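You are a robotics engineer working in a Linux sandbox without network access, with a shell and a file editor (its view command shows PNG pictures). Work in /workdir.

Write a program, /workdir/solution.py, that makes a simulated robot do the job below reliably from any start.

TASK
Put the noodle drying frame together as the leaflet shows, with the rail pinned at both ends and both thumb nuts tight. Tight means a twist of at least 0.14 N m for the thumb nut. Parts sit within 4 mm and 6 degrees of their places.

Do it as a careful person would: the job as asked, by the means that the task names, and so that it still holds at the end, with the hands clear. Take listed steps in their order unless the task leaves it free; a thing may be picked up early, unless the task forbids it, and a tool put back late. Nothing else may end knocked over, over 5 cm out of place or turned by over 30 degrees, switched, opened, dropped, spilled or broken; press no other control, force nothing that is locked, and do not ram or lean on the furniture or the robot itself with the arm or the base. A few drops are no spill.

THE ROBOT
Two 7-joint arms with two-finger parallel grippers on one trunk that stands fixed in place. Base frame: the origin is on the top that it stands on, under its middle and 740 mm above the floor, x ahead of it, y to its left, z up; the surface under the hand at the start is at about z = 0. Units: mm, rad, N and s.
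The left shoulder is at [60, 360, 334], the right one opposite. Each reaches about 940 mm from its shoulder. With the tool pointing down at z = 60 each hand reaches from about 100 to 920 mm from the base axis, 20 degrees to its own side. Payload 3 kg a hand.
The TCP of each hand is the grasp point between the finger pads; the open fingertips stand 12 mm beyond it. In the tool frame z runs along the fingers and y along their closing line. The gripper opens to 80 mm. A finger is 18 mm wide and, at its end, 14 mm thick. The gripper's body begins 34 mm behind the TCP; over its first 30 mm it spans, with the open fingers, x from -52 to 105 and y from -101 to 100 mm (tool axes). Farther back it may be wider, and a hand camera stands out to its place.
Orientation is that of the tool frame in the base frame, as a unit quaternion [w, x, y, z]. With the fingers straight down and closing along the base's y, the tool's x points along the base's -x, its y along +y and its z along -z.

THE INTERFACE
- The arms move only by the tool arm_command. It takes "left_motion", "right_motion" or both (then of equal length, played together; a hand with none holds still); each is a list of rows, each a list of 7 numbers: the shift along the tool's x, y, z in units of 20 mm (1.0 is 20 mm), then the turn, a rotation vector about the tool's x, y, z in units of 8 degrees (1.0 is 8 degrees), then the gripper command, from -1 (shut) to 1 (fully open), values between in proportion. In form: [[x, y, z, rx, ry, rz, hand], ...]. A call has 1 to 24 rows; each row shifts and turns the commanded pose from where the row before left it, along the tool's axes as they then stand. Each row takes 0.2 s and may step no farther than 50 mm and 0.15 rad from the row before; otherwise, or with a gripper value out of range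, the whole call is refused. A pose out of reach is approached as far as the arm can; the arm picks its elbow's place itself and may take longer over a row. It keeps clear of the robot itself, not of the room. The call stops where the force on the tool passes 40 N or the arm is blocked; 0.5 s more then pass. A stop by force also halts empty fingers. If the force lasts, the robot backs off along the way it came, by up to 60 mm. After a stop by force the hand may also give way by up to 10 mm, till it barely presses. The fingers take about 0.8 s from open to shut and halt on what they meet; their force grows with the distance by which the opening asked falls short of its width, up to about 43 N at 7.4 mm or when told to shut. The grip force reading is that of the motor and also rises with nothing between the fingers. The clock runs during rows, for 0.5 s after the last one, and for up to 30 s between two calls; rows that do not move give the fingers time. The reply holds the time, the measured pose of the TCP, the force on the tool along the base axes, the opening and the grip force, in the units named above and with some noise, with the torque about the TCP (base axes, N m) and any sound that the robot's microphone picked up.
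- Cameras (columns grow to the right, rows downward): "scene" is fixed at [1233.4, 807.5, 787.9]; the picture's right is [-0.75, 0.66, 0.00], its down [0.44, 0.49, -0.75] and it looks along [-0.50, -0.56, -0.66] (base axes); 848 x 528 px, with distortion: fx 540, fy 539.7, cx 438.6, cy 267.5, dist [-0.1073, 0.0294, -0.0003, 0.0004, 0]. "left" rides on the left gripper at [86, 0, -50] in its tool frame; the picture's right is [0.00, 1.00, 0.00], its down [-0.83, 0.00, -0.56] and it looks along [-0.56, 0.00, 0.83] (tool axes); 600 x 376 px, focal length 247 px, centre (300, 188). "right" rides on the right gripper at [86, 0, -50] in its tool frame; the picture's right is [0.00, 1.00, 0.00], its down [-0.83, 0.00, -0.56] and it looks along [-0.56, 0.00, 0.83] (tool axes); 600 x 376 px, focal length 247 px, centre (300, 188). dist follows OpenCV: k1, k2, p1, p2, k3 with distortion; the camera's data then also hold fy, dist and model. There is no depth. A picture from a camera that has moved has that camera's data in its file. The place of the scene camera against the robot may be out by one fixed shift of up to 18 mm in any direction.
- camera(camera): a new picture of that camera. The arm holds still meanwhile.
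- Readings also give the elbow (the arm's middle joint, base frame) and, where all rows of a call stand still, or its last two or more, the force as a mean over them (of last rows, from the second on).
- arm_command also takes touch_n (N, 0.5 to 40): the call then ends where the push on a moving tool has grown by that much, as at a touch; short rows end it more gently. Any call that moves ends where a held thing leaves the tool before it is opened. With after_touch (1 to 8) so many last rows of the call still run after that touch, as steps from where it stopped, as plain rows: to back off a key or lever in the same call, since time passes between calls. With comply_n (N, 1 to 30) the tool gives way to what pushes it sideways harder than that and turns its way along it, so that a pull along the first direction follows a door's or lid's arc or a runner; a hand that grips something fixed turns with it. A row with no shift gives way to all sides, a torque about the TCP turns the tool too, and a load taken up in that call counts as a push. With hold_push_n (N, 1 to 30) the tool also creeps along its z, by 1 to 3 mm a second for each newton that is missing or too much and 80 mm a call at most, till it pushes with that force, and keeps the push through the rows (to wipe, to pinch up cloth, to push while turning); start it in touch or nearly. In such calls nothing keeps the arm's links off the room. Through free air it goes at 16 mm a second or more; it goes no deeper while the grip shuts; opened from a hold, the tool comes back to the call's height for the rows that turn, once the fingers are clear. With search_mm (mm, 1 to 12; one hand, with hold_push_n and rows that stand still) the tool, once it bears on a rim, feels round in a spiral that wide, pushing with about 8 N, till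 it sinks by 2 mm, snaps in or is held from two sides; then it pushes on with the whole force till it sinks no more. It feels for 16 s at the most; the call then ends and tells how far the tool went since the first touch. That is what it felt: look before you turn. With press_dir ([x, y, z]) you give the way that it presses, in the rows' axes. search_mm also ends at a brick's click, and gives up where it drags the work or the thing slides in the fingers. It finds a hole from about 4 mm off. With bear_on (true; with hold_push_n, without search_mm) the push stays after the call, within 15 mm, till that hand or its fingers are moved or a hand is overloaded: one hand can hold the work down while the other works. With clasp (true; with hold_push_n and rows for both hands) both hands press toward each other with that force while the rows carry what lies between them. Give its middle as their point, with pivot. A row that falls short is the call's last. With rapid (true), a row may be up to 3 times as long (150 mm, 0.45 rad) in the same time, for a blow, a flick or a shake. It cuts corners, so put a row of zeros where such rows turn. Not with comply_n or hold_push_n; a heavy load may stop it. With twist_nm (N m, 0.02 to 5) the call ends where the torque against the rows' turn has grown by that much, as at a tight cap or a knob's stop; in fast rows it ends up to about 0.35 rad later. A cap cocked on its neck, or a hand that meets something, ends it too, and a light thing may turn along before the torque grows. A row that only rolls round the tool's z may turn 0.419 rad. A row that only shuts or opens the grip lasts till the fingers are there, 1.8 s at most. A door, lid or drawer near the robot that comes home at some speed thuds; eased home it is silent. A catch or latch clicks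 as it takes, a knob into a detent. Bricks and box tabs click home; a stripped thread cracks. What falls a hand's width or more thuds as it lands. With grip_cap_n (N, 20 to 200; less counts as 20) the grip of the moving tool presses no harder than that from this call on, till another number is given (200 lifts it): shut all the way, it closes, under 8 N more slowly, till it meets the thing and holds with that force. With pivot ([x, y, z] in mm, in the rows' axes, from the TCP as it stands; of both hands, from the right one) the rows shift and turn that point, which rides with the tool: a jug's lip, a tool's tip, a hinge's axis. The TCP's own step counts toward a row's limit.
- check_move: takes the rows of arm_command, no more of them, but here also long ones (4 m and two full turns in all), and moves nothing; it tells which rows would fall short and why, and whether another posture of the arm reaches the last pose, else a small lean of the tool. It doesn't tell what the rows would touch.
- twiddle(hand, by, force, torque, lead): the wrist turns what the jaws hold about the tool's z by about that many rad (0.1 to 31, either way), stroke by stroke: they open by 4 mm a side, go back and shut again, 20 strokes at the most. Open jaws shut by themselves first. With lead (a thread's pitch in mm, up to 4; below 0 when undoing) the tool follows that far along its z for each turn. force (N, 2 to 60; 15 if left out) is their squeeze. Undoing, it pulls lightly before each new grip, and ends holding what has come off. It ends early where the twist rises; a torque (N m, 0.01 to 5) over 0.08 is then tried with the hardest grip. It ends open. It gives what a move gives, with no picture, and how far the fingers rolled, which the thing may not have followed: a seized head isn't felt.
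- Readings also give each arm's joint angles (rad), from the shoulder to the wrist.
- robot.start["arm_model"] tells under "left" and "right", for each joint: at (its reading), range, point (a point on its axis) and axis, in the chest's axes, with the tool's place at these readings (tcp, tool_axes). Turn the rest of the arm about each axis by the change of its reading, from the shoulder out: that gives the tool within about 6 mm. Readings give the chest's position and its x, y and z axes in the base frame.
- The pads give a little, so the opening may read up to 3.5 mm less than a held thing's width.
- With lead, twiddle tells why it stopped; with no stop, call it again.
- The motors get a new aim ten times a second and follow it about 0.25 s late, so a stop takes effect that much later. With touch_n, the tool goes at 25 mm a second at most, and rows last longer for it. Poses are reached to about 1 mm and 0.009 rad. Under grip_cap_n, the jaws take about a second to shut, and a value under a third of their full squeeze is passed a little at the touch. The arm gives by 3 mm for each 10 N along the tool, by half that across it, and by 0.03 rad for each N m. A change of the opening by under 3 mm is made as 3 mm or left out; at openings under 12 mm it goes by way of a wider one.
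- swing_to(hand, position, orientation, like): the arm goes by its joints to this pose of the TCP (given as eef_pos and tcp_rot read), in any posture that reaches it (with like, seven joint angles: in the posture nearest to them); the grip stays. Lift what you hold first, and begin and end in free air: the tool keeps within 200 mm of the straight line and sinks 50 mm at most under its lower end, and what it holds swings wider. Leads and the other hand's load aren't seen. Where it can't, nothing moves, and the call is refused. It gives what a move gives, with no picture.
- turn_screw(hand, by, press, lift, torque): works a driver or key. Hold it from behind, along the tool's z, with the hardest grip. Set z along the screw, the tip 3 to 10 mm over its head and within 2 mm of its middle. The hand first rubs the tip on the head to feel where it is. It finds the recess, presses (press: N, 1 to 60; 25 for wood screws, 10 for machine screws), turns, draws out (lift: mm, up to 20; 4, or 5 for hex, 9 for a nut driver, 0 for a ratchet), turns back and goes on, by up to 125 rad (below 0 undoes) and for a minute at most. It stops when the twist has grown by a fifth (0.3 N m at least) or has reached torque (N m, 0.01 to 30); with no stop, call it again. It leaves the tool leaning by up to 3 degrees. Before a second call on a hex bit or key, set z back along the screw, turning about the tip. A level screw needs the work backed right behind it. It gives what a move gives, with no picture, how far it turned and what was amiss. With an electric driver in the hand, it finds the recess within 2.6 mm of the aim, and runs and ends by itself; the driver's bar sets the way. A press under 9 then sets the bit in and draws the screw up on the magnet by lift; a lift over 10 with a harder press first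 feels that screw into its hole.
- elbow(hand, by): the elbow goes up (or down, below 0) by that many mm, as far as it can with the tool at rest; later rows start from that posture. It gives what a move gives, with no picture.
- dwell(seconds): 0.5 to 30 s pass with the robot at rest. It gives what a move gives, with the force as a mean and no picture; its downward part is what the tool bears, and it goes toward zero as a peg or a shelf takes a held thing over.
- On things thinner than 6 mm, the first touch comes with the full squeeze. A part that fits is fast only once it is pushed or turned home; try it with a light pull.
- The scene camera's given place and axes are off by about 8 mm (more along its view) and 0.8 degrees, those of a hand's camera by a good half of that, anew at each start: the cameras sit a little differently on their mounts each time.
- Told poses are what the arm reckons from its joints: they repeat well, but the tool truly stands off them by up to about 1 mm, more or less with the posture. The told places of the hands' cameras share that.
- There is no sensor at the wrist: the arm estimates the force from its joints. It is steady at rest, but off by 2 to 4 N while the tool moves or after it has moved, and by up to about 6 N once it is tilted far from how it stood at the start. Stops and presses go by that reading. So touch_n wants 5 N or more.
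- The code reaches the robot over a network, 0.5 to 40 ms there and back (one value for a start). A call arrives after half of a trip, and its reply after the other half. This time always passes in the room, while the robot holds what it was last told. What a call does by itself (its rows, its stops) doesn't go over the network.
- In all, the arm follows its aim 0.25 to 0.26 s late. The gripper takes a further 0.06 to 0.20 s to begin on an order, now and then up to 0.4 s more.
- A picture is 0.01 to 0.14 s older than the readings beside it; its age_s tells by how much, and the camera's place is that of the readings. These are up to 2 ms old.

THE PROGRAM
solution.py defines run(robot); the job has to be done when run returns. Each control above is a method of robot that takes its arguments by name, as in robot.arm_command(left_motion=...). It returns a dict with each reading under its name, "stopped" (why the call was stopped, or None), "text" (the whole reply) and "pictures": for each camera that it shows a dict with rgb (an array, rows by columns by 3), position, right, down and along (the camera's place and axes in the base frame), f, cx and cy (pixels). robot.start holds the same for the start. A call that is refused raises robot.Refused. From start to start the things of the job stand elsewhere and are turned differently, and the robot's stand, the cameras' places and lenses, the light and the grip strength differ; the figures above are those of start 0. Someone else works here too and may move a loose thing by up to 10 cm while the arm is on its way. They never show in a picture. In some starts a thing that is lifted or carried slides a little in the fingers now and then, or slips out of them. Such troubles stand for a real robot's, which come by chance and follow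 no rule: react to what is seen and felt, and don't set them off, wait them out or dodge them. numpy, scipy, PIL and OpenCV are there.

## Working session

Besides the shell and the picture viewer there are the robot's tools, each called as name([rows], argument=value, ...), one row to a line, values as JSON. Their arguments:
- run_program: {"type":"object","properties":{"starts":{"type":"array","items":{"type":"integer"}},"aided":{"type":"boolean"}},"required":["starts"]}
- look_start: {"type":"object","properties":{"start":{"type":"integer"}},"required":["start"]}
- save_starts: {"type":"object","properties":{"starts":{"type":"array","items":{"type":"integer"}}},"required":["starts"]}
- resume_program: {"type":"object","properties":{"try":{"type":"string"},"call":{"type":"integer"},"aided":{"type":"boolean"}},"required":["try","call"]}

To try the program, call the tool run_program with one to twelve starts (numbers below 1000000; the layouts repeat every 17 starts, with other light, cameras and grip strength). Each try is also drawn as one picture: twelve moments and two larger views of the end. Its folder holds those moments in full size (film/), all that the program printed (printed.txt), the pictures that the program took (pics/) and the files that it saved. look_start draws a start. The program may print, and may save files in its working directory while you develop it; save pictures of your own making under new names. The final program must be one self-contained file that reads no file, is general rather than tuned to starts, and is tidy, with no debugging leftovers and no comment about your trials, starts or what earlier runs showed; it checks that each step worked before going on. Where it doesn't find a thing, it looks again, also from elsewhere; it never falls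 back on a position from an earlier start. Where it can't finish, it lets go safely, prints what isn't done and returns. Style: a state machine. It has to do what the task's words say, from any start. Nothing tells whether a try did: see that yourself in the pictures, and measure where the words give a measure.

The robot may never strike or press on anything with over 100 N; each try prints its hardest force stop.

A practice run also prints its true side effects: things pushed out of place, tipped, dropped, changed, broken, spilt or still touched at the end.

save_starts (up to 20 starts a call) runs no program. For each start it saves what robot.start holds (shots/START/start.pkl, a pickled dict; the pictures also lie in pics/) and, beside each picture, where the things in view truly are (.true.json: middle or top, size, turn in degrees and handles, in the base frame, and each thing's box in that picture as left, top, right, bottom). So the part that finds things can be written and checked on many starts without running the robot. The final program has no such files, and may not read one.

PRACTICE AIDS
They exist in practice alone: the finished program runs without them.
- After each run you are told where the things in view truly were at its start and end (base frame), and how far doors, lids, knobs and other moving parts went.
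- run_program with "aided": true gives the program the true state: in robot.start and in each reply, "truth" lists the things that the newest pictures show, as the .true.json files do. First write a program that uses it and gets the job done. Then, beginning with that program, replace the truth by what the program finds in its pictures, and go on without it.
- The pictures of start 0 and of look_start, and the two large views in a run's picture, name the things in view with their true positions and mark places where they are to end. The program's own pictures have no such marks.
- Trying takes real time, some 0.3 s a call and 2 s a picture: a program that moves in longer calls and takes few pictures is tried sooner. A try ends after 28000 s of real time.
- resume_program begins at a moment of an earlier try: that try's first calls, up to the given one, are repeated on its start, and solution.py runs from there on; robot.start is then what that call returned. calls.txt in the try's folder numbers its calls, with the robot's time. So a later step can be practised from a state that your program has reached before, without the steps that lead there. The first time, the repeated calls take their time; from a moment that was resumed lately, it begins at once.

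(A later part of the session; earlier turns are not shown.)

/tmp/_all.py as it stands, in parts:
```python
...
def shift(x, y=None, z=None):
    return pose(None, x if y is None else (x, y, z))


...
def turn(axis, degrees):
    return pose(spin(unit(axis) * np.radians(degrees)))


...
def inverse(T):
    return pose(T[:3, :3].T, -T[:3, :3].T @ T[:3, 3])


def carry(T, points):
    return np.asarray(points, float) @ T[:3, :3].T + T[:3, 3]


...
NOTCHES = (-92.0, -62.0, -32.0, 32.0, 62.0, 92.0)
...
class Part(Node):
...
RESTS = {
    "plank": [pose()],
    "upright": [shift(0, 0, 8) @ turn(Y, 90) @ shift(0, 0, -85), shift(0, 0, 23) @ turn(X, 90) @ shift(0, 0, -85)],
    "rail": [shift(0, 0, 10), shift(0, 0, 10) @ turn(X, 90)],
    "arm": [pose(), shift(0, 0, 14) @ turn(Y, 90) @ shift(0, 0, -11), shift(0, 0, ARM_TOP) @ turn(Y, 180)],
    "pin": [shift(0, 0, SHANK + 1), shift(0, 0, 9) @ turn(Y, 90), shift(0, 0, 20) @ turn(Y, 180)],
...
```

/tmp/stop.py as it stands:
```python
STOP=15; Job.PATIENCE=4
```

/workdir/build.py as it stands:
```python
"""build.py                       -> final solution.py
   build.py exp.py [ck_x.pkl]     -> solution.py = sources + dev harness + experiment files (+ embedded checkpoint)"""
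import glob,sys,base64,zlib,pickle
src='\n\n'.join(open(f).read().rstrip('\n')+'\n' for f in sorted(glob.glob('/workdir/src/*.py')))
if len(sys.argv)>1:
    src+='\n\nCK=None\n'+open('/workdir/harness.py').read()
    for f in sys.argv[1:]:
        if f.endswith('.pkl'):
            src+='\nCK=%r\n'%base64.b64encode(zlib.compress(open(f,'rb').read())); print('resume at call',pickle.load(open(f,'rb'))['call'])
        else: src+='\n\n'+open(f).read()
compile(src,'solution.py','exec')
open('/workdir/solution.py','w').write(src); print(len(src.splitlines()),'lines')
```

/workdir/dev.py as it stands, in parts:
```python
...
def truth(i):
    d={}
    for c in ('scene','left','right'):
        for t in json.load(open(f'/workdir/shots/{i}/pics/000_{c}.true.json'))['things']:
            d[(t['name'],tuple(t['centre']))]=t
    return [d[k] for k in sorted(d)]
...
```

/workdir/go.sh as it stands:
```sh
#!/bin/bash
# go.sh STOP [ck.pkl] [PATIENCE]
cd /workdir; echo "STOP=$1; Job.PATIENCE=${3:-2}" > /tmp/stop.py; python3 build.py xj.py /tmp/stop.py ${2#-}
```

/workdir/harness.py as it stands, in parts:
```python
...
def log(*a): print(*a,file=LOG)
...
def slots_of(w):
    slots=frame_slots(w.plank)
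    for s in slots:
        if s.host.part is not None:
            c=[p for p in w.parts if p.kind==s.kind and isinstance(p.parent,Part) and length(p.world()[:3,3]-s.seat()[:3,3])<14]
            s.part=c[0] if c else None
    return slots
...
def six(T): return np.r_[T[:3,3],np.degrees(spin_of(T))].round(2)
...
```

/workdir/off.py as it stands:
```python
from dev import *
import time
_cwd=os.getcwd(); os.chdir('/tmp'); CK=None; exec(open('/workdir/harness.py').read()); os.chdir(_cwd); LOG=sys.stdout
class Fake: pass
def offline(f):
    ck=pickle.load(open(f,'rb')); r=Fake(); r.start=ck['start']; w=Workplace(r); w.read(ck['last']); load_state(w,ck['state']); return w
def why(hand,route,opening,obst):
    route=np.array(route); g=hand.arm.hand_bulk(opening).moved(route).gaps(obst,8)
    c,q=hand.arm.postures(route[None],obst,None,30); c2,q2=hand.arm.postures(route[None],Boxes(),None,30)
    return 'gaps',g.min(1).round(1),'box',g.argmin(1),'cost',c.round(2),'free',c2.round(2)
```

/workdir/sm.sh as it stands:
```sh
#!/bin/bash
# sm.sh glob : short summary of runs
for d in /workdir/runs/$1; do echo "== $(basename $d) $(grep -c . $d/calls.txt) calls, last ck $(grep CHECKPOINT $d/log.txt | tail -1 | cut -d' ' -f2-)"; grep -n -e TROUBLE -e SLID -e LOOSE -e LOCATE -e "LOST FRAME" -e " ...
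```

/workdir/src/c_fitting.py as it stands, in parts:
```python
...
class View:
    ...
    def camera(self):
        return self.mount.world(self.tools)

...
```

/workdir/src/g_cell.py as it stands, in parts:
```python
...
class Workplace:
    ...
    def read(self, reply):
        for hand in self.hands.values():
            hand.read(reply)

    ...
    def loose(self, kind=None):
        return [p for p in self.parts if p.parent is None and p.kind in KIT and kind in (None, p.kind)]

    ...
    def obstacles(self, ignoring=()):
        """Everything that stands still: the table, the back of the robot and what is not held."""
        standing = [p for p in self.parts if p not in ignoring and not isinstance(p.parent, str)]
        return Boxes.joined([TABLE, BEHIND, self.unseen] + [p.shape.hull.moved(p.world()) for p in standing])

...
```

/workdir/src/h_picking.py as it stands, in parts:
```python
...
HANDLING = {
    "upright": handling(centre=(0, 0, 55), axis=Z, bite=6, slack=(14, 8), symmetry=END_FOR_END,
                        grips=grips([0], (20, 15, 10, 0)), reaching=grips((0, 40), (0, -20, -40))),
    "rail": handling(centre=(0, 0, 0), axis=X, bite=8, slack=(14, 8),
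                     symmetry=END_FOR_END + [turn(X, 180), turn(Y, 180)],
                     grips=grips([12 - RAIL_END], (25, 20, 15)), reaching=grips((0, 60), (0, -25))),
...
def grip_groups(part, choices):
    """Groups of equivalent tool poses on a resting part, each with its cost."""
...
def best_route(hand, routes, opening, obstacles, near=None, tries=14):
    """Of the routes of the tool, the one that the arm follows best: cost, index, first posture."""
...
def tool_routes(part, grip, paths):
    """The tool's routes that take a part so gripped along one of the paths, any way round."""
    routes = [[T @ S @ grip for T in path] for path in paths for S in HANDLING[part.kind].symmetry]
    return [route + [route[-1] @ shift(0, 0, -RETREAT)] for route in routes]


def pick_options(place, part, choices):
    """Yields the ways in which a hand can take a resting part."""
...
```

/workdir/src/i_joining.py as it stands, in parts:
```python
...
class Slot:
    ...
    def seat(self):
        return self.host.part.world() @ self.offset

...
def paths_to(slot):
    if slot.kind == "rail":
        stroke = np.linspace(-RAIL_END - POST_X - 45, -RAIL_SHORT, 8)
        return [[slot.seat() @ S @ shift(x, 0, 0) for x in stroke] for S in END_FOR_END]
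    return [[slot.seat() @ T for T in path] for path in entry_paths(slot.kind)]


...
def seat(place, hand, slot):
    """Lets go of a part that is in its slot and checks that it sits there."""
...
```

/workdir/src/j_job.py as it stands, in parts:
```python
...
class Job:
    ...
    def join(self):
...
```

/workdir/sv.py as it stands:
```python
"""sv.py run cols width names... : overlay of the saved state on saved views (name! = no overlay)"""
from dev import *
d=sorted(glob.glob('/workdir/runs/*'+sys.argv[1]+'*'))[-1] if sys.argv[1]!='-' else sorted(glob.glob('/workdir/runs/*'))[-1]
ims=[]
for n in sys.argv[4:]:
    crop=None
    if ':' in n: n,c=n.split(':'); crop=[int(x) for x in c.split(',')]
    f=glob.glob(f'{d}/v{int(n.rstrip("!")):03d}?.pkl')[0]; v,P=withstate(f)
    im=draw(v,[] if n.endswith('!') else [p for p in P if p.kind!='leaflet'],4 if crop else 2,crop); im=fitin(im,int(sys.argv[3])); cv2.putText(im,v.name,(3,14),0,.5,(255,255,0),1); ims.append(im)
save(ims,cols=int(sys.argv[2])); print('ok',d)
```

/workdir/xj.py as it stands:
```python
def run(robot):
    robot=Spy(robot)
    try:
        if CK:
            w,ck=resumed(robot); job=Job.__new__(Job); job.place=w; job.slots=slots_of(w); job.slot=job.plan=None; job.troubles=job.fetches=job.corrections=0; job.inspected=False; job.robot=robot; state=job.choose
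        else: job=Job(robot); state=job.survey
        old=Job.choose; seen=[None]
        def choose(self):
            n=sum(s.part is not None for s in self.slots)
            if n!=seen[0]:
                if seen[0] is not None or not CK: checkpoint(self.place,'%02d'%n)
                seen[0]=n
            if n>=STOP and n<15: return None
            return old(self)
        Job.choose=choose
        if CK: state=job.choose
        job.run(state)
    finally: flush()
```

```bash
cd /workdir && python3 -c "
from dev import *
t=truth(0); print(t[0]); print(t[6]); print(t[8]); print(t[11]); print(t[12])"
```

```text
{'name': 'drying rod', 'centre': [611.0, -346.0, 16.0], 'size': [300.0, 12.0, 12.0], 'yaw': 167.0, 'tilt': 11, 'foot_top_z': [9.0, 23.0], 'box': [202, 0, 214, 191]}
{'name': 'frame plank', 'centre': [641.0, 121.0, 14.0], 'size': [300.0, 120.0, 28.0], 'yaw': 84.0, 'tilt': 0, 'foot_top_z': [0.0, 28.0], 'box': [396, 77, 600, 173]}
{'name': 'frame upright', 'centre': [710.0, 417.0, 8.0], 'size': [16.0, 46.0, 232.0], 'yaw': 14.0, 'tilt': 90, 'foot_top_z': [0.0, 16.0]}
{'name': 'locking pin', 'centre': [833.0, 271.0, 24.0], 'size': [18.0, 18.0, 48.0], 'yaw': -141.0, 'tilt': 0, 'foot_top_z': [0.0, 48.0], 'box': [524, 214, 548, 233]}
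{'name': 'notched arm', 'centre': [657.0, 548.0, 11.0], 'size': [28.0, 216.0, 22.0], 'yaw': 70.0, 'tilt': 0, 'foot_top_z': [0.0, 22.0]}
```

```bash
cd /workdir && python3 - <<'EOF'
s=open('xj.py').read()
s=s.replace("        job.run(state)\n","""        job.run(state)
        judge(robot)
""")
s='''def judge(robot):
    things={}
    for c in ('left','right','scene'):
        for t in robot.camera(camera=c).get('truth') or []: things[(t['name'],tuple(t['centre']))]=t
    things=list(things.values()); pl=[t for t in things if 'plank' in t['name']]
    if not pl: return
    P=inverse(shift(*pl[0]['centre'][:2],0)@turn(Z,pl[0]['yaw']))
    places={'upright':[(s*116,0,119) for s in (-1,1)],'rail':[(0,0,98)],'pin':[(s*134,0,104) for s in (-1,1)],'arm':[(s*116,0,209) for s in (-1,1)],'nut':[(s*116,0,228) for s in (-1,1)],'rod':[(0,y,216) for y in NOTCHES]}
    out=[]
    for k,ps in places.items():
        c=np.array([carry(P,t['centre']) for t in things if t['name'].endswith(k)]).reshape(-1,3)
        out.append(k+' '+' '.join('%.1f'%np.linalg.norm(c-p,axis=1).min() if len(c) else '-' for p in ps))
    log('JUDGE',' | '.join(out),'t',robot.last['time'])
'''+s
open('xj.py','w').write(s)
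s=open('sm.sh').read().replace('; grep -n -e TROUBLE','; grep -e JUDGE $d/log.txt; grep -A12 Traceback $d/printed.txt | tail -4; grep -n -e TROUBLE')
open('sm.sh','w').write(s)
EOF
./go.sh 15 - 4
```

```text
2364 lines
```

run_program(starts=[0,1,2,3,7,8,9,10], aided=true)

```text
start 0: the program ran to its end; ended at 358 s after 272 calls; force stops 0; side effects: none; picture: runs/025_start0/film.png
truly, at the start (base frame, mm): frame plank middle [641.0, 121.0, 14.0], turned 84.0 degrees; frame upright middle [718.0, 329.0, 8.0], turned 1.0 degrees; notched arm middle [669.0, 643.0, 11.0], turned 90.0 degrees; locking pin middle [787.0, 139.0, 9.0], turned -140.0 degrees; frame upright middle [710.0, 417.0, 8.0], turned 14.0 degrees; notched arm middle [657.0, 548.0, 11.0], turned 70.0 degrees; locking pin middle [833.0, 271.0, 24.0], turned -141.0 degrees; frame rail middle [750.0, 127.0, 10.0], turned 87.0 degrees; drying rod middle [611.0, -346.0, 16.0], turned 167.0 degrees; drying rod middle [620.0, -307.0, 16.0], turned 167.0 degrees; drying rod middle [631.0, -264.0, 16.0], turned 167.0 degrees; drying rod middle [640.0, -223.0, 16.0], turned 167.0 degrees; drying rod middle [650.0, -182.0, 16.0], turned 167.0 degrees; drying rod middle [659.0, -141.0, 16.0], turned 167.0 degrees; thumb nut middle [870.0, 23.0, 8.0], turned 16.0 degrees; thumb nut middle [838.0, 87.0, 8.0], turned 0.0 degrees
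truly, at the end (base frame, mm): frame plank middle [642.0, 119.0, 14.0], turned 84.0 degrees; frame upright middle [654.0, 234.0, 118.0], turned -96.0 degrees; notched arm middle [669.0, 643.0, 11.0], turned 90.0 degrees; locking pin middle [787.0, 139.0, 9.0], turned -140.0 degrees; frame upright middle [630.0, 5.0, 118.0], turned -96.0 degrees; notched arm middle [657.0, 548.0, 11.0], turned 70.0 degrees; locking pin middle [657.0, 253.0, 101.0], turned -172.0 degrees; frame rail middle [642.0, 120.0, 97.0], turned 84.0 degrees; drying rod middle [611.0, -346.0, 16.0], turned 167.0 degrees; drying rod middle [620.0, -307.0, 16.0], turned 167.0 degrees; drying rod middle [631.0, -264.0, 16.0], turned 167.0 degrees; drying rod middle [640.0, -223.0, 16.0], turned 167.0 degrees; drying rod middle [650.0, -182.0, 16.0], turned 167.0 degrees; drying rod middle [659.0, -141.0, 16.0], turned 167.0 degrees; thumb nut middle [438.0, 640.0, 8.0], turned -140.0 degrees; thumb nut middle [510.0, 460.0, 8.0], turned 131.0 degrees
Trouble: something has been moved.
Trouble: no pin can be taken to its place.
Trouble: no pin can be taken to its place.
Trouble: no pin can be taken to its place.
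Trouble: no pin can be taken to its place.
Trouble: no pin can be taken to its place.
Not done: pin, arm, arm, nut, nut, rod, rod, rod, rod, rod, rod

start 1: the program ran to its end; ended at 521 s after 292 calls; force stops 0; side effects: none; picture: runs/025_start1/film.png
truly, at the start (base frame, mm): frame plank middle [630.0, 128.0, 14.0], turned 84.0 degrees; frame upright middle [630.0, 364.0, 8.0], turned -6.0 degrees; notched arm middle [683.0, 531.0, 11.0], turned 98.0 degrees; locking pin middle [844.0, 123.0, 24.0], turned -23.0 degrees; frame upright middle [736.0, 450.0, 8.0], turned 1.0 degrees; notched arm middle [718.0, 643.0, 11.0], turned -103.0 degrees; locking pin middle [831.0, 294.0, 24.0], turned -75.0 degrees; frame rail middle [751.0, 101.0, 10.0], turned 87.0 degrees; drying rod middle [587.0, -319.0, 16.0], turned 179.0 degrees; drying rod middle [588.0, -279.0, 16.0], turned 179.0 degrees; drying rod middle [589.0, -235.0, 16.0], turned 179.0 degrees; drying rod middle [590.0, -193.0, 16.0], turned 179.0 degrees; drying rod middle [591.0, -151.0, 16.0], turned 179.0 degrees; drying rod middle [592.0, -109.0, 16.0], turned 179.0 degrees; thumb nut middle [836.0, -82.0, 8.0], turned 78.0 degrees; thumb nut middle [801.0, 71.0, 8.0], turned -14.0 degrees
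truly, at the end (base frame, mm): frame plank middle [632.0, 128.0, 14.0], turned 84.0 degrees; frame upright middle [643.0, 243.0, 118.0], turned -96.0 degrees; notched arm middle [683.0, 531.0, 11.0], turned 98.0 degrees; locking pin middle [618.0, -9.0, 101.0], turned 48.0 degrees; frame upright middle [620.0, 14.0, 118.0], turned -96.0 degrees; notched arm middle [718.0, 643.0, 11.0], turned -103.0 degrees; locking pin middle [831.0, 294.0, 24.0], turned -75.0 degrees; frame rail middle [631.0, 124.0, 97.0], turned 84.0 degrees; drying rod middle [587.0, -319.0, 16.0], turned 179.0 degrees; drying rod middle [588.0, -279.0, 16.0], turned 179.0 degrees; drying rod middle [589.0, -235.0, 16.0], turned 179.0 degrees; drying rod middle [590.0, -193.0, 16.0], turned 179.0 degrees; drying rod middle [591.0, -151.0, 16.0], turned 179.0 degrees; drying rod middle [592.0, -109.0, 16.0], turned 179.0 degrees; thumb nut middle [619.0, -440.0, 8.0], turned 51.0 degrees; thumb nut middle [473.0, 569.0, 8.0], turned 97.0 degrees
Trouble: no pin can be taken to its place.
Trouble: no pin can be taken to its place.
Trouble: no pin can be taken to its place.
Trouble: no pin can be taken to its place.
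Trouble: no pin can be taken to its place.
Not done: rail, pin, arm, arm, nut, nut, rod, rod, rod, rod, rod, rod

start 2: the program ran to its end; ended at 1009 s after 490 calls; force stops 0; side effects: nr rod6 is still touched; picture: runs/025_start2/film.png
truly, at the start (base frame, mm): frame plank middle [645.0, 156.0, 14.0], turned 82.0 degrees; frame upright middle [691.0, 377.0, 8.0], turned 0.0 degrees; notched arm middle [739.0, 521.0, 11.0], turned -87.0 degrees; locking pin middle [817.0, 202.0, 26.0], turned 90.0 degrees; frame upright middle [690.0, 448.0, 8.0], turned 3.0 degrees; notched arm middle [617.0, 631.0, 11.0], turned 87.0 degrees; locking pin middle [850.0, 311.0, 24.0], turned 171.0 degrees; frame rail middle [762.0, 149.0, 10.0], turned 87.0 degrees; drying rod middle [691.0, -308.0, 16.0], turned 175.0 degrees; drying rod middle [694.0, -268.0, 16.0], turned 175.0 degrees; drying rod middle [699.0, -224.0, 16.0], turned 175.0 degrees; drying rod middle [703.0, -183.0, 16.0], turned 175.0 degrees; drying rod middle [707.0, -141.0, 16.0], turned 175.0 degrees; drying rod middle [711.0, -99.0, 16.0], turned 175.0 degrees; thumb nut middle [747.0, -43.0, 8.0], turned -110.0 degrees; thumb nut middle [833.0, 67.0, 8.0], turned -143.0 degrees
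truly, at the end (base frame, mm): frame plank middle [645.0, 156.0, 14.0], turned 82.0 degrees; frame upright middle [630.0, 42.0, 118.0], turned -99.0 degrees; notched arm middle [629.0, 41.0, 209.0], turned -99.0 degrees; frame upright middle [660.0, 270.0, 118.0], turned -97.0 degrees; notched arm middle [660.0, 269.0, 209.0], turned 82.0 degrees; locking pin middle [664.0, 289.0, 101.0], turned 138.0 degrees; frame rail middle [645.0, 156.0, 97.0], turned 82.0 degrees; drying rod middle [677.0, 152.0, 217.0], turned -98.0 degrees; drying rod middle [613.0, 162.0, 217.0], turned -98.0 degrees; drying rod middle [698.0, -226.0, 16.0], turned 174.0 degrees; drying rod middle [702.0, -185.0, 16.0], turned 174.0 degrees; drying rod middle [707.0, 150.0, 217.0], turned -98.0 degrees; drying rod middle [331.0, -721.0, 372.0], turned 90.0 degrees; thumb nut middle [630.0, 42.0, 228.0], turned -107.0 degrees; thumb nut middle [660.0, 270.0, 230.0], turned -119.0 degrees
Trouble: the nut does not get tight.
Trouble: the rod does not sit in its place.
Trouble: the rod does not sit in its place.
Trouble: the frame is not where it was.
Trouble: the rod cannot be brought to its place as it is held.
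Trouble: the rod cannot be brought to its place as it is held.
Trouble: the rod cannot be brought to its place as it is held.
Not done: rod, rod, rod

start 3: the program ran to its end; ended at 937 s after 427 calls; force stops 0; side effects: nr rod6 is still touched; picture: runs/025_start3/film.png
truly, at the start (base frame, mm): frame plank middle [563.0, 115.0, 14.0], turned -94.0 degrees; frame upright middle [735.0, 324.0, 8.0], turned 4.0 degrees; notched arm middle [648.0, 491.0, 11.0], turned 81.0 degrees; locking pin middle [811.0, 72.0, 24.0], turned -95.0 degrees; frame upright middle [705.0, 407.0, 8.0], turned -1.0 degrees; notched arm middle [736.0, 644.0, 11.0], turned -25.0 degrees; locking pin middle [807.0, 256.0, 24.0], turned 110.0 degrees; frame rail middle [729.0, 111.0, 10.0], turned -94.0 degrees; drying rod middle [635.0, -354.0, 16.0], turned 167.0 degrees; drying rod middle [643.0, -315.0, 16.0], turned 167.0 degrees; drying rod middle [653.0, -272.0, 16.0], turned 167.0 degrees; drying rod middle [662.0, -231.0, 16.0], turned 167.0 degrees; drying rod middle [671.0, -190.0, 16.0], turned 167.0 degrees; drying rod middle [681.0, -149.0, 16.0], turned 167.0 degrees; thumb nut middle [814.0, -42.0, 8.0], turned 158.0 degrees; thumb nut middle [830.0, 15.0, 8.0], turned -40.0 degrees
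truly, at the end (base frame, mm): frame plank middle [564.0, 114.0, 14.0], turned -95.0 degrees; frame upright middle [554.0, -1.0, 118.0], turned -96.0 degrees; notched arm middle [572.0, 228.0, 209.0], turned 84.0 degrees; locking pin middle [552.0, -18.0, 101.0], turned -67.0 degrees; frame upright middle [573.0, 229.0, 118.0], turned -96.0 degrees; notched arm middle [554.0, -1.0, 209.0], turned -96.0 degrees; frame rail middle [564.0, 116.0, 97.0], turned -95.0 degrees; drying rod middle [635.0, -352.0, 16.0], turned 167.0 degrees; drying rod middle [625.0, 112.0, 217.0], turned -95.0 degrees; drying rod middle [653.0, -270.0, 16.0], turned 167.0 degrees; drying rod middle [663.0, -229.0, 16.0], turned 167.0 degrees; drying rod middle [655.0, 109.0, 217.0], turned 85.0 degrees; drying rod middle [329.0, -719.0, 372.0], turned 90.0 degrees; thumb nut middle [573.0, 229.0, 228.0], turned 122.0 degrees; thumb nut middle [554.0, -1.0, 228.0], turned -120.0 degrees
Trouble: the rod does not sit in its place.
Trouble: the rod does not go in.
Trouble: the rod cannot be brought to its place as it is held.
Trouble: the rod cannot be brought to its place as it is held.
Trouble: the rod cannot be brought to its place as it is held.
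Trouble: the rod cannot be brought to its place as it is held.
Not done: rod, rod, rod, rod, rod, rod

start 7: the program ran to its end; ended at 650 s after 388 calls; force stops 0; side effects: none; picture: runs/025_start7/film.png
truly, at the start (base frame, mm): frame plank middle [642.0, 236.0, 14.0], turned 95.0 degrees; frame upright middle [706.0, 456.0, 8.0], turned 8.0 degrees; notched arm middle [563.0, 627.0, 11.0], turned -87.0 degrees; locking pin middle [834.0, 284.0, 26.0], turned 88.0 degrees; frame upright middle [663.0, 536.0, 8.0], turned -1.0 degrees; notched arm middle [743.0, 758.0, 11.0], turned -51.0 degrees; locking pin middle [850.0, 431.0, 24.0], turned -169.0 degrees; frame rail middle [743.0, 231.0, 10.0], turned 89.0 degrees; drying rod middle [660.0, -216.0, 16.0], turned 164.0 degrees; drying rod middle [671.0, -178.0, 16.0], turned 164.0 degrees; drying rod middle [684.0, -136.0, 16.0], turned 164.0 degrees; drying rod middle [696.0, -95.0, 16.0], turned 164.0 degrees; drying rod middle [708.0, -55.0, 16.0], turned 164.0 degrees; drying rod middle [720.0, -15.0, 16.0], turned 164.0 degrees; thumb nut middle [790.0, 115.0, 8.0], turned 39.0 degrees; thumb nut middle [833.0, 179.0, 8.0], turned -165.0 degrees
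truly, at the end (base frame, mm): frame plank middle [638.0, 237.0, 14.0], turned 97.0 degrees; frame upright middle [652.0, 123.0, 118.0], turned -83.0 degrees; notched arm middle [625.0, 351.0, 209.0], turned -84.0 degrees; locking pin middle [654.0, 104.0, 101.0], turned -95.0 degrees; frame upright middle [625.0, 351.0, 118.0], turned -84.0 degrees; notched arm middle [652.0, 123.0, 209.0], turned -83.0 degrees; frame rail middle [638.0, 237.0, 97.0], turned 97.0 degrees; drying rod middle [660.0, -216.0, 16.0], turned 164.0 degrees; drying rod middle [671.0, -178.0, 16.0], turned 164.0 degrees; drying rod middle [684.0, -136.0, 16.0], turned 164.0 degrees; drying rod middle [696.0, -95.0, 16.0], turned 164.0 degrees; drying rod middle [708.0, -55.0, 16.0], turned 164.0 degrees; drying rod middle [720.0, -15.0, 16.0], turned 164.0 degrees; thumb nut middle [807.0, 108.0, 10.0], turned 80.0 degrees; thumb nut middle [625.0, 351.0, 230.0], turned -95.0 degrees
Trouble: the nut has slipped out of the fingers.
Trouble: something has been moved.
Trouble: the nut has slipped out of the fingers.
Trouble: the nut has slipped out of the fingers.
Trouble: no nut can be taken to its place.
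Trouble: no nut can be taken to its place.
Trouble: no nut can be taken to its place.
Trouble: no nut can be taken to its place.
Trouble: no nut can be taken to its place.
Not done: nut, rod, rod, rod, rod, rod, rod

start 8: the program ran to its end; ended at 709 s after 404 calls; force stops 0; side effects: none; picture: runs/025_start8/film.png
truly, at the start (base frame, mm): frame plank middle [623.0, 222.0, 14.0], turned 98.0 degrees; frame upright middle [690.0, 470.0, 8.0], turned 3.0 degrees; notched arm middle [649.0, 626.0, 11.0], turned 88.0 degrees; locking pin middle [832.0, 237.0, 24.0], turned 133.0 degrees; frame upright middle [711.0, 539.0, 8.0], turned 3.0 degrees; notched arm middle [619.0, 743.0, 11.0], turned -86.0 degrees; locking pin middle [858.0, 438.0, 24.0], turned 147.0 degrees; frame rail middle [745.0, 251.0, 10.0], turned 92.0 degrees; drying rod middle [714.0, -210.0, 16.0], turned -167.0 degrees; drying rod middle [705.0, -171.0, 16.0], turned -167.0 degrees; drying rod middle [696.0, -128.0, 16.0], turned -167.0 degrees; drying rod middle [686.0, -87.0, 16.0], turned -167.0 degrees; drying rod middle [677.0, -46.0, 16.0], turned -167.0 degrees; drying rod middle [668.0, -5.0, 16.0], turned -167.0 degrees; thumb nut middle [820.0, 77.0, 8.0], turned -46.0 degrees; thumb nut middle [860.0, 169.0, 8.0], turned -103.0 degrees
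truly, at the end (base frame, mm): frame plank middle [606.0, 218.0, 14.0], turned 91.0 degrees; frame upright middle [604.0, 333.0, 118.0], turned -89.0 degrees; notched arm middle [604.0, 332.0, 209.0], turned 92.0 degrees; locking pin middle [608.0, 84.0, 101.0], turned -59.0 degrees; frame upright middle [609.0, 103.0, 118.0], turned -89.0 degrees; notched arm middle [609.0, 104.0, 209.0], turned -89.0 degrees; frame rail middle [607.0, 218.0, 97.0], turned 91.0 degrees; drying rod middle [714.0, -210.0, 16.0], turned -167.0 degrees; drying rod middle [705.0, -171.0, 16.0], turned -167.0 degrees; drying rod middle [696.0, -128.0, 16.0], turned -167.0 degrees; drying rod middle [686.0, -87.0, 16.0], turned -167.0 degrees; drying rod middle [677.0, -46.0, 16.0], turned -167.0 degrees; drying rod middle [668.0, -5.0, 16.0], turned -167.0 degrees; thumb nut middle [609.0, 103.0, 232.0], turned 88.0 degrees; thumb nut middle [439.0, 640.0, 8.0], turned -112.0 degrees; leaflet middle [358.0, 181.0, 133.0], turned 86.0 degrees
Trouble: something has been moved.
Trouble: the nut does not go in.
Trouble: the nut does not get tight.
Trouble: no pin can be taken to its place.
Trouble: no pin can be taken to its place.
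Trouble: no pin can be taken to its place.
Trouble: no clear way for the right arm.
Not done: rail, pin, pin, nut, nut, rod, rod, rod, rod, rod, rod

start 9: the program ran to its end; ended at 236 s after 135 calls; force stops 0; side effects: none; picture: runs/025_start9/film.png
truly, at the start (base frame, mm): frame plank middle [660.0, 153.0, 14.0], turned -88.0 degrees; frame upright middle [730.0, 363.0, 8.0], turned 9.0 degrees; notched arm middle [638.0, 688.0, 11.0], turned -97.0 degrees; locking pin middle [829.0, 216.0, 26.0], turned 88.0 degrees; frame upright middle [722.0, 441.0, 8.0], turned 6.0 degrees; notched arm middle [722.0, 567.0, 11.0], turned -82.0 degrees; locking pin middle [793.0, 221.0, 24.0], turned -88.0 degrees; frame rail middle [750.0, 150.0, 10.0], turned 90.0 degrees; drying rod middle [711.0, -301.0, 16.0], turned -172.0 degrees; drying rod middle [705.0, -262.0, 16.0], turned -172.0 degrees; drying rod middle [698.0, -218.0, 16.0], turned -172.0 degrees; drying rod middle [692.0, -176.0, 16.0], turned -172.0 degrees; drying rod middle [686.0, -135.0, 16.0], turned -172.0 degrees; drying rod middle [680.0, -93.0, 16.0], turned -172.0 degrees; thumb nut middle [838.0, 78.0, 8.0], turned 150.0 degrees; thumb nut middle [791.0, 160.0, 8.0], turned 80.0 degrees
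truly, at the end (base frame, mm): frame plank middle [662.0, 151.0, 14.0], turned -88.0 degrees; frame upright middle [666.0, 36.0, 118.0], turned -88.0 degrees; notched arm middle [638.0, 688.0, 11.0], turned -97.0 degrees; locking pin middle [485.0, -134.0, 9.0], turned -8.0 degrees; frame upright middle [657.0, 266.0, 118.0], turned -87.0 degrees; notched arm middle [722.0, 567.0, 11.0], turned -82.0 degrees; locking pin middle [793.0, 221.0, 24.0], turned -88.0 degrees; frame rail middle [750.0, 150.0, 10.0], turned 90.0 degrees; drying rod middle [711.0, -301.0, 16.0], turned -172.0 degrees; drying rod middle [705.0, -262.0, 16.0], turned -172.0 degrees; drying rod middle [698.0, -218.0, 16.0], turned -172.0 degrees; drying rod middle [692.0, -176.0, 16.0], turned -172.0 degrees; drying rod middle [686.0, -135.0, 16.0], turned -172.0 degrees; drying rod middle [680.0, -93.0, 16.0], turned -172.0 degrees; thumb nut middle [438.0, 783.0, 8.0], turned -67.0 degrees; thumb nut middle [791.0, 160.0, 8.0], turned 80.0 degrees
Trouble: no rail can be taken to its place.
Trouble: no rail can be taken to its place.
Trouble: no rail can be taken to its place.
Trouble: no rail can be taken to its place.
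Trouble: no rail can be taken to its place.
Not done: rail, pin, pin, arm, arm, nut, nut, rod, rod, rod, rod, rod, rod

start 10: the program ran to its end; ended at 1370 s after 714 calls; force stops 0; side effects: none; picture: runs/025_start10/film.png
truly, at the start (base frame, mm): frame plank middle [640.0, 273.0, 14.0], turned 93.0 degrees; frame upright middle [658.0, 476.0, 8.0], turned -2.0 degrees; notched arm middle [725.0, 629.0, 11.0], turned 98.0 degrees; locking pin middle [834.0, 208.0, 24.0], turned 168.0 degrees; frame upright middle [698.0, 556.0, 8.0], turned 6.0 degrees; notched arm middle [680.0, 787.0, 11.0], turned -85.0 degrees; locking pin middle [871.0, 313.0, 24.0], turned -140.0 degrees; frame rail middle [741.0, 250.0, 10.0], turned 87.0 degrees; drying rod middle [668.0, -209.0, 16.0], turned -163.0 degrees; drying rod middle [657.0, -171.0, 16.0], turned -163.0 degrees; drying rod middle [643.0, -129.0, 16.0], turned -163.0 degrees; drying rod middle [631.0, -89.0, 16.0], turned -163.0 degrees; drying rod middle [618.0, -49.0, 16.0], turned -163.0 degrees; drying rod middle [606.0, -9.0, 16.0], turned -163.0 degrees; thumb nut middle [834.0, 107.0, 8.0], turned 89.0 degrees; thumb nut middle [808.0, 156.0, 8.0], turned -57.0 degrees
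truly, at the end (base frame, mm): frame plank middle [640.0, 273.0, 14.0], turned 92.0 degrees; frame upright middle [645.0, 159.0, 118.0], turned 91.0 degrees; notched arm middle [645.0, 158.0, 209.0], turned 92.0 degrees; locking pin middle [645.0, 141.0, 101.0], turned -38.0 degrees; frame upright middle [636.0, 388.0, 118.0], turned -89.0 degrees; notched arm middle [636.0, 388.0, 209.0], turned -88.0 degrees; frame rail middle [640.0, 276.0, 97.0], turned 92.0 degrees; drying rod middle [548.0, 267.0, 217.0], turned 92.0 degrees; drying rod middle [579.0, 271.0, 217.0], turned -88.0 degrees; drying rod middle [609.0, 271.0, 217.0], turned -88.0 degrees; drying rod middle [732.0, 276.0, 217.0], turned -88.0 degrees; drying rod middle [702.0, 277.0, 217.0], turned -88.0 degrees; drying rod middle [672.0, 273.0, 217.0], turned 92.0 degrees; thumb nut middle [645.0, 159.0, 228.0], turned 9.0 degrees; thumb nut middle [636.0, 388.0, 228.0], turned -38.0 degrees
Trouble: the fingers missed the nut.
Trouble: no pin can be taken to its place.
Trouble: no pin can be taken to its place.
Trouble: no pin can be taken to its place.
Trouble: no pin can be taken to its place.
Trouble: no pin can be taken to its place.
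Not done: rail, pin
```

```bash
cd /workdir; ./sm.sh "025*" 150 12
```

```text
== 025_start0 272 calls, last ck 04 call 247 cpu 68.9
JUDGE upright 1.7 1.1 | rail 1.4 | pin 240.4 3.2 | arm 579.9 370.9 | nut 520.6 346.5 | rod 329.0 326.0 325.7 334.3 342.3 352.8 t 358.2
66:LOOSE nut [839.59 90.96 -0. -0. 0. 0.01] [845.19 96.78 -0. -0. 0. 0.01] True
67:TROUBLE something has been moved
78:LOOSE rod [ 606.27 -350.15 5.99 0. -0. 166.82] [ 611.94 -346.61 5.99 0. -0. 166.63] True
193:SLID [-49.3 -0.19 26.62 0.23 109.89 -0.16] [-54.58 -0.37 28.14 -0.03 108.91 -0.03] 0.30391032647292976 0.9406466094039428
446:TROUBLE no pin can be taken to its place
464:TROUBLE no pin can be taken to its place
481:TROUBLE no pin can be taken to its place
498:TROUBLE no pin can be taken to its place
515:TROUBLE no pin can be taken to its place
== 025_start1 292 calls, last ck 04 call 265 cpu 69.6
JUDGE upright 1.7 1.5 | rail 4.2 | pin 4.8 204.2 | arm 558.5 351.4 | nut 503.3 428.6 | rod 330.1 321.7 315.8 312.8 315.8 321.7 t 521.0
431:SLID [-12.4 0.29 15.55 90.53 90.81 52.32] [-10.85 -0.62 17.34 90.92 91. 52.12] 0.28205128205128205 1.0
463:SLID [-10.62 -0.49 17.63 156.08 0.09 89.58] [ -10.35 -0.56 15.65 -152.12 -0.16 -96.14] 0.8157894736842105 1.0
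480:TROUBLE no pin can be taken to its place
499:TROUBLE no pin can be taken to its place
516:TROUBLE no pin can be taken to its place
533:TROUBLE no pin can be taken to its place
550:TROUBLE no pin can be taken to its place
== 025_start10 714 calls, last ck 14 call 540 cpu 121.3
JUDGE upright 2.4 1.4 | rail 3.2 | pin 3.6 266.1 | arm 1.3 0.9 | nut 2.2 0.9 | rod 1.0 2.1 1.5 1.7 1.4 3.0 t 1370.4
550:TROUBLE the fingers missed the nut
563:LOOSE nut [474.33 568.4 0.5 0.01 -0.01 -0. ] [488.75 575.89 0.5 0.01 -0.01 0.02] True
1032:TROUBLE no pin can be taken to its place
1102:TROUBLE no pin can be taken to its place
1171:TROUBLE no pin can be taken to its place
1240:TROUBLE no pin can be taken to its place
1309:TROUBLE no pin can be taken to its place
== 025_start2 488 calls, last ck 12 call 457 cpu 108.6
JUDGE upright 1.8 1.8 | rail 1.0 | pin 268.4 3.0 | arm 0.2 2.2 | nut 1.4 2.5 | rod 29.9 2.9 1.1 1.9 29.5 59.5 t 1008.8
369:REFUSED swing_to it found no way there; nothing moved [678. 61. 360.] [ 0.34 0.84 0.19 0.69 -0.03 1.94 0.24] [-0.016, 1.018, 0.065, 1.206, 1.005, 
372:REFUSED swing_to it found no way there; nothing moved [621. -7. 360.] [ 0.64 0.84 0.36 0.87 -0.97 2.07 -0.95] [0.339, 0.85, 0.192, 0.679, -0.033, 
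670:TROUBLE the nut does not get tight
769:TROUBLE the rod does not sit in its place
833:TROUBLE the rod does not sit in its place
882:LOST FRAME 0.05972725626115799 1.6959596000159987
883:TROUBLE the frame is not where it was
910:TROUBLE the rod cannot be brought to its place as it is held
937:TROUBLE the rod cannot be brought to its place as it is held
== 025_start3 427 calls, last ck 09 call 379 cpu 94.4
JUDGE upright 1.6 1.2 | rail 2.2 | pin 3.4 3.4 | arm 2.6 0.6 | nut 1.2 0.6 | rod 153.0 123.0 93.0 29.1 3.6 3.2 t 936.4
88:SLID [ -10.31 0.1 16.36 -107.13 107.52 -33.67] [-12.37 0.2 13.94 -99.18 99.54 -43.36] 0.2 0.5789473684210527
683:TROUBLE the rod does not sit in its place
760:TROUBLE the rod does not go in
783:TROUBLE the rod cannot be brought to its place as it is held
806:TROUBLE the rod cannot be brought to its place as it is held
829:TROUBLE the rod cannot be brought to its place as it is held
== 025_start7 386 calls, last ck 08 call 360 cpu 95.3
JUDGE upright 1.5 1.9 | rail 1.0 | pin 3.0 3.0 | arm 1.1 1.6 | nut 230.7 2.6 | rod 330.7 328.3 328.6 338.4 346.9 357.8 t 650.3
77:TROUBLE the nut has slipped out of the fingers
104:LOOSE nut [ 693.56 528.45 12.4 -110.43 29.54 110.43] [ 693.81 525.44 12.4 -110.71 29.14 110.71] True
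105:TROUBLE something has been moved
135:TROUBLE the nut has slipped out of the fingers
144:LOOSE rail [742.53 230.31 9.95 -0.02 -0.02 88.75] [731.56 222.06 9.95 -0.02 -0.02 88.14] True
149:TROUBLE the nut has slipped out of the fingers
446:REFUSED swing_to it found no way there; nothing moved [729. 146. 360.] [ 0.17 0.71 0.19 0.94 -0.02 1.69 0.25] [-0.276, 1.059, 0.312, 1.192, 0.773,
449:REFUSED swing_to it found no way there; nothing moved [658. 73. 360.] [ 0.64 0.89 0.07 0.75 -0.77 2.11 -0.97] [0.152, 0.707, 0.227, 0.942, -0.037,
660:TROUBLE no nut can be taken to its place
683:TROUBLE no nut can be taken to its place
704:TROUBLE no nut can be taken to its place
725:TROUBLE no nut can be taken to its place
== 025_start8 403 calls, last ck 06 call 399 cpu 111.9
JUDGE upright 1.7 1.4 | rail 1.4 | pin 3.0 268.0 | arm 2.2 2.0 | nut 4.2 231.1 | rod 302.2 300.4 301.5 313.6 323.5 335.7 t 632.1
375:REFUSED swing_to it found no way there; nothing moved [646. 60. 280.] [ 0.61 0.93 0.14 0.87 -0.73 2.04 -0.79] [0.284, 0.812, 0.084, 0.953, 0.138, 
408:LOOSE arm [648.1 625.75 0.01 -0. 0. 88.17] [652.87 627.37 0.01 -0. 0. 85.85] True
409:TROUBLE something has been moved
601:TROUBLE the nut does not go in
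653:FRAME MOVED [623.23 220.78 0. 0. 0. 98.61] [605.84 218.12 0.04 -0. 0.01 91.57]
738:TROUBLE the nut does not get tight
753:TROUBLE no pin can be taken to its place
768:TROUBLE no pin can be taken to its place
781:TROUBLE no pin can be taken to its place
== 025_start9 135 calls, last ck 02 call 101 cpu 52.8
JUDGE upright 1.7 1.4 | rail 124.5 | pin 170.0 252.9 | arm 365.2 570.3 | nut 278.5 282.2 | rod 331.8 323.8 318.6 316.7 320.2 326.5 t 236.2
65:SLID [ -7.17 0.2 17.63 59.77 144.44 13.25] [ -9.56 0.83 20.28 59.74 144.3 13.2 ] 0.42592592592592593 0.7857142857142857
86:SLID [ 1.38 0.36 19.25 -116.24 -116.69 20.53] [ -3. 0.57 19.08 -111.41 -111.68 28.04] 0.6106477439125538 0.8943009832587551
167:TROUBLE no rail can be taken to its place
179:LOOSE pin [ 474. -224. 29. 0. 0. 0.] [ 468. -226. 29. -0. -0. 0.] True
190:TROUBLE no rail can be taken to its place
207:TROUBLE no rail can be taken to its place
222:TROUBLE no rail can be taken to its place
238:TROUBLE no rail can be taken to its place
```

```bash
cd /workdir && cat > t_.py <<'EOF'
from off import *
import time
for s,c in ((0,4),(1,4),(9,2),(7,8)):
    w=offline(f'runs/025_start{s}/ck_{c:02d}.pkl'); slots=slots_of(w)
    print('==',s,six(w.plank.local),[(p.kind,p.local[:3,3].round().tolist()) for p in w.parts if p.kind in('pin','block','leaflet','rail','nut') and p.parent is None])
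    e=[x for x in slots if not x.part]; e=[x for x in e if x.kind==e[0].kind]; kind=e[0].kind; h=HANDLING[kind]
    for part in w.loose(kind):
        opts=list(pick_options(w,part,h.grips+h.reaching))
        print(' options',[(o.hand.name,round(float(o.cost),1)) for o in opts])
        for x in e:
            print(' slot',x.seat()[:3,3])
            # which grips can do the slot at all
            ideal=Part(kind,shift(500,500,0)@RESTS[kind][0])
            for hand in w.hands.values():
                print('   ',hand.name,[round(float(best_route(hand,tool_routes(part,inverse(ideal.local)@tools[0],paths_to(x)),25,w.obstacles([part]))[0]),1) for _,tools in grip_groups(ideal,h.grips)])
        if not opts:
            for (cost,tools) in grip_groups(part,h.grips+h.reaching):
                hand=w.hands['left']; r=[why(hand,[shift(0,0,z)@t for z in (55,25,12,0)],26,w.obstacles([part])) for t in tools]
                print('   ',round(cost,1),'nogap',sum(x[1].min()<.8 for x in r),'noik',sum(not np.isfinite(x[7][0]) for x in r),'of',len(r),end=';')
            print()
EOF
python3 t_.py
```

```text
== 0 [641.94 119.19   0.36   0.01  -0.    83.99] [('leaflet', [418.0, 151.0, -0.0]), ('block', [825.0, 170.0, 0.0]), ('pin', [784.0, 143.0, 9.0]), ('nut', [438.0, 640.0, 0.0]), ('nut', [510.0, 460.0, 0.0])]
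 options []
 slot [628.1  -13.39 106.37]
    left [inf, inf, inf, inf, inf]
    right [0.2, 0.7, 0.1, inf, inf]
    0.0 nogap 1 noik 0 of 1;    0.0 nogap 1 noik 1 of 1;    0.3 nogap 1 noik 0 of 1;    0.3 nogap 1 noik 1 of 1;    0.6 nogap 1 noik 0 of 1;    0.6 nogap 1 noik 1 of 1;    0.9 nogap 1 noik 1 of 1;    0.9 nogap 1 noik 0 of 1;    1.2 nogap 1 noik 0 of 1;    1.2 nogap 1 noik 0 of 1;    1.5 nogap 1 noik 0 of 1;    1.5 nogap 1 noik 0 of 1;    1.8 nogap 1 noik 0 of 1;    1.8 nogap 1 noik 1 of 1;    2.1 nogap 1 noik 0 of 1;    2.1 nogap 1 noik 1 of 1;
== 1 [632.38 126.02   0.07  -0.     0.01  84.15] [('leaflet', [430.0, 156.0, 0.0]), ('block', [827.0, 220.0, 0.0]), ('pin', [834.0, 294.0, 29.0]), ('nut', [474.0, 568.0, 0.0]), ('nut', [618.0, -440.0, 0.0])]
 options [('left', 0.4), ('left', 0.7), ('left', 1.0), ('left', 1.1), ('left', 1.5), ('left', 2.2), ('left', 2.2), ('left', 2.5)]
 slot [645.87 256.47 106.01]
    left [inf, inf, inf, inf, inf]
    right [inf, inf, inf, inf, inf]
== 9 [661.58 151.35  -0.21  -0.01   0.    92.11] [('leaflet', [471.0, 181.0, 0.0]), ('block', [830.0, 241.0, 0.0]), ('rail', [750.0, 149.0, 10.0]), ('pin', [474.0, -224.0, 29.0]), ('pin', [793.0, 220.0, 29.0]), ('nut', [791.0, 159.0, 0.0]), ('nut', [438.0, 784.0, 0.0])]
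 options []
 slot [661.58 151.36  97.79]
    left [0.0, 0.0, 0.7, 0.7, inf, inf]
    right [0.1, 0.1, 0.8, 0.8, inf, inf]
    0.0 nogap 1 noik 1 of 1;    0.0 nogap 1 noik 0 of 1;    0.3 nogap 1 noik 1 of 1;    0.3 nogap 1 noik 0 of 1;    0.6 nogap 1 noik 1 of 1;    0.6 nogap 1 noik 0 of 1;    0.9 nogap 1 noik 0 of 1;    0.9 nogap 1 noik 0 of 1;    1.2 nogap 1 noik 0 of 1;    1.2 nogap 1 noik 0 of 1;    1.5 nogap 1 noik 0 of 1;    1.5 nogap 1 noik 0 of 1;    1.8 nogap 1 noik 0 of 1;    1.8 nogap 1 noik 0 of 1;
== 7 [638.72 237.79  -0.23   0.    -0.    96.6 ] [('leaflet', [391.0, 225.0, 0.0]), ('block', [835.0, 309.0, 0.0]), ('nut', [804.0, 102.0, 12.0])]
 options []
 slot [652.06 122.55 219.77]
    left [0.0]
    right [0.2]
    0.0 nogap 1 noik 0 of 1;    0.0 nogap 1 noik 0 of 1;    0.3 nogap 0 noik 1 of 1;    0.3 nogap 1 noik 0 of 1;    0.6 nogap 1 noik 0 of 1;    0.6 nogap 0 noik 1 of 1;    0.9 nogap 0 noik 1 of 1;    0.9 nogap 1 noik 0 of 1;    1.2 nogap 0 noik 1 of 1;    1.2 nogap 1 noik 0 of 1;    1.5 nogap 0 noik 1 of 1;    1.5 nogap 0 noik 0 of 1;
```

```bash
cd /workdir && cat > ll.sh <<'EOF'
#!/bin/bash
# ll.sh run from to [width]
d=$(ls -d /workdir/runs/*$1 | tail -1)
sed -n "$2,$3p" $d/log.txt | grep -v -e " camera " | sed -E 's/(left|right) joints allow a turn[^]]*\]( \| )?//' | sed -E "s,np.float64,,g; s, +, ,g; s,\[ ,[,g; s,\. ,.0 ,g; s/\{'rows': ([0-9]+)\}/r\1/; s/\{'dq': [0-9.]+\}//; s/, / /g; s/'//g" | grep -v '^ *$' | cut -c1-${4:-200}
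EOF
chmod +x ll.sh; ./ll.sh 025_start7 50 152 190
```

```text
 = v013s
#33 t=70.4 arm_c l [832.4 178.7 63.0] F[0.3 0.9 -1.0] gap 38.6 r4 
#34 t=72.1 arm_c l [831.7 178.8 18.1] F[0.7 0.7 0.5] gap 38.6 r6 
#35 t=73.5 arm_c l [831.7 178.7 18.1] F[0.9 0.6 0.5] gap 23.4 r2 
#36 t=75.0 arm_c l [831.8 178.6 73.0] F[-1.1 1.2 -1.3] gap 23.4 r5 
STATE relay
#37 t=78.0 swing l [510.2 460.0 63.1] F[-0.5 1.6 -0.4] gap 23.4  
 = v014l
 grip nut 0.94 68
#39 t=81.3 arm_c l [510.7 459.4 18.0] F[-1.8 0.9 0.4] gap 22.8 {touch_n: 7 rows: 13} STOP the force on the tool changed by a
#40 t=82.5 arm_c l [510.6 459.5 17.9] F[-1.9 1.0 0.4] gap 37.0 r2 
#41 t=84.0 arm_c l [515.3 450.6 56.3] F[-2.1 -0.1 0.0] gap 37.0 r5 
STATE choose
PLAN nut left 0.27 [790.81 114.12 0.0 ] [-0.0 0.0 16.0 109.58 142.8 -0.0 ] [510.0 208.0 0.] cpu 28.1
STATE pick
#42 t=89.2 arm_c l [515.4 450.5 56.5] F[-2.1 -0.1 0.1] gap 79.9 r2 
#43 t=92.1 swing l [790.7 113.8 70.4] F[0.3 -0.2 2.2] gap 79.9  
 = v015l
 = v016s
#46 t=94.3 arm_c l [790.2 113.9 61.7] F[0.9 0.2 -0.5] gap 38.9 r4 
#47 t=96.1 arm_c l [789.9 113.9 16.2] F[-0.4 -0.1 -0.1] gap 38.9 r6 
#48 t=97.2 arm_c l [789.9 113.9 16.2] F[-0.4 -0.1 0.2] gap 22.8 r2 
#49 t=98.6 arm_c l [789.9 113.7 71.6] F[-0.6 -0.8 -0.5] gap 0.0 r4 STOP the held thing left the tool; the 
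TROUBLE the nut has slipped out of the fingers
STATE recover
#50 t=100.0 arm_c l [789.9 113.6 112.2] F[-0.5 -0.4 -1.8] gap 0.0 r4 
STATE inspect
#51 t=102.1 swing l [621.9 92.2 347.6] F[-1.1 2.7 -2.0] gap 0.0  
 = v017l
#53 t=104.2 swing l [670.5 345.1 361.5] F[-1.4 -0.1 0.8] gap 0.0  
 = v018l
 = v019s
 plank [641.72 235.65 -0.3 0.0 0.0 94.58] 0.9935054368388974
STATE choose
#56 t=108.7 swing l [772.6 74.2 251.8] F[-1.7 0.4 -2.4] gap 0.0  
 = v020l
 = v021s
PLAN upright left 0.29 [753.02 528.99 7.98] [-8.87 -0.0 55.0 -147.44 -0.02 -103.24] False cpu 41.4
STATE pick
#59 t=120.2 arm_c l [772.6 74.1 251.6] F[-1.9 0.8 -2.2] gap 79.9 r2 
#60 t=122.5 swing l [698.1 533.8 72.5] F[-0.1 1.2 0.4] gap 79.9  
 = v022l
 = v023s
LOOSE nut [693.56 528.45 12.4 -110.43 29.54 110.43] [693.81 525.44 12.4 -110.71 29.14 110.71] True
TROUBLE something has been moved
STATE recover
STATE inspect
#63 t=126.5 swing l [627.5 148.5 370.5] F[-0.2 0.3 0.1] gap 79.9  
 = v024l
#65 t=128.5 swing l [666.8 384.2 343.5] F[-1.0 -2.0 2.3] gap 79.9  
 = v025l
 = v026s
 plank [641.58 235.94 -0.49 0.0 0.0 94.63] 0.9943422844989886
STATE choose
#68 t=132.4 swing l [689.0 569.0 251.6] F[-0.8 -1.6 0.0] gap 79.9  
 = v027l
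 = v028s
PLAN nut left 0.35 [790.51 113.39 0.0 ] [0.0 0.0 16.0 46.59 -173.87 -0.0 ] [510.0 208.0 0.] cpu 50.7
STATE pick
#71 t=139.4 arm_c l [689.2 568.5 252.0] F[-1.0 -1.6 -0.1] gap 79.9 r2 
#72 t=141.7 swing l [790.7 113.2 70.7] F[0.2 0.8 -1.2] gap 79.9  
 = v029l
 = v030s
#75 t=143.8 arm_c l [789.6 113.0 61.7] F[-0.4 0.7 -0.3] gap 38.6 r4 
#76 t=145.5 arm_c l [789.3 113.3 16.8] F[-0.7 0.4 -0.5] gap 38.6 r6 
#77 t=146.7 arm_c l [789.3 113.3 16.6] F[-0.7 0.5 -0.4] gap 24.1 r2 
#78 t=148.2 arm_c l [789.2 113.5 71.0] F[-1.0 0.8 0.7] gap 18.2 r5 
TROUBLE the nut has slipped out of the fingers
STATE recover
STATE inspect
#79 t=148.9 swing l [789.4 113.4 71.3] F[-0.9 0.7 0.9] gap 0.0  STOP the held thing left the tool; the 
#80 t=151.5 swing l [686.2 550.8 289.4] F[-0.3 -0.6 -1.1] gap 0.0  
#81 t=154.1 swing l [649.3 397.3 336.9] F[0.8 -1.6 0.6] gap 0.0  
#82 t=156.2 swing l [329.4 720.0 380.0] F[-1.1 -1.0 -0.1] gap 0.0  
 = v031s
LOOSE rail [742.53 230.31 9.95 -0.02 -0.02 88.75] [731.56 222.06 9.95 -0.02 -0.02 88.14] True
 plank [641.8 235.65 -0.13 0.0 -0.0 94.57] 0.9868369325122416
STATE choose
STATE put_aside
#84 t=168.0 swing l [438.2 747.6 60.8] F[-0.7 1.9 1.1] gap 0.0  
TROUBLE the nut has slipped out of the fingers
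STATE recover
#85 t=169.3 arm_c l [437.8 748.0 101.3] F[0.6 -0.2 -0.6] gap 0.0 r4 
STATE inspect
```

```bash
cd /workdir && python3 sv.py 025_start7 2 640 20 15 29:200,150,400,376 27 && ./ll.sh 025_start7 152 185 170
```

```text
ok /workdir/runs/025_start7
STATE inspect
#86 t=172.3 swing l [628.6 149.4 368.9] F[-2.5 -0.7 0.4] gap 0.0  
 = v032l
#88 t=174.1 swing l [666.5 385.2 342.9] F[-0.2 -1.2 1.7] gap 0.0  
 = v033l
 = v034s
 plank [641.75 235.7 -0.25 -0.0 0.0 94.62] 0.9950544327290253
STATE choose
#91 t=177.7 swing l [454.9 789.3 251.2] F[-0.7 -0.9 0.5] gap 0.0  
 = v035l
 = v036s
PLAN upright left 1.25 [796.24 463.2 8.02] [-8.83 -0.0 55.0 -147.44 -0.02 -103.24] False cpu 72.5
STATE pick
#94 t=189.2 arm_c l [456.1 787.4 252.0] F[-0.8 -0.9 0.2] gap 79.9 r2 
#95 t=192.0 swing l [741.5 458.7 72.0] F[0.1 0.7 -1.4] gap 79.9  
 = v037l
 = v038s
#98 t=194.2 arm_c l [741.0 456.5 62.5] F[-0.7 0.7 -0.9] gap 54.1 r4 
#99 t=195.9 arm_c l [741.0 456.8 17.6] F[2.1 -0.2 -0.8] gap 54.1 r6 
#100 t=197.6 arm_c l [741.0 456.8 17.6] F[2.3 -0.3 0.3] gap 45.9 r2 
#101 t=199.1 arm_c l [740.4 457.1 71.8] F[0.0 1.1 -2.5] gap 45.9 r5 
STATE join
 = v039l
 grip upright 1.0 97
#103 t=201.2 swing l [685.2 307.3 200.4] F[0.5 -0.2 -1.3] gap 45.9  
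#104 t=203.1 swing l [649.5 133.8 123.8] F[-0.4 -2.8 -0.9] gap 45.9  
```

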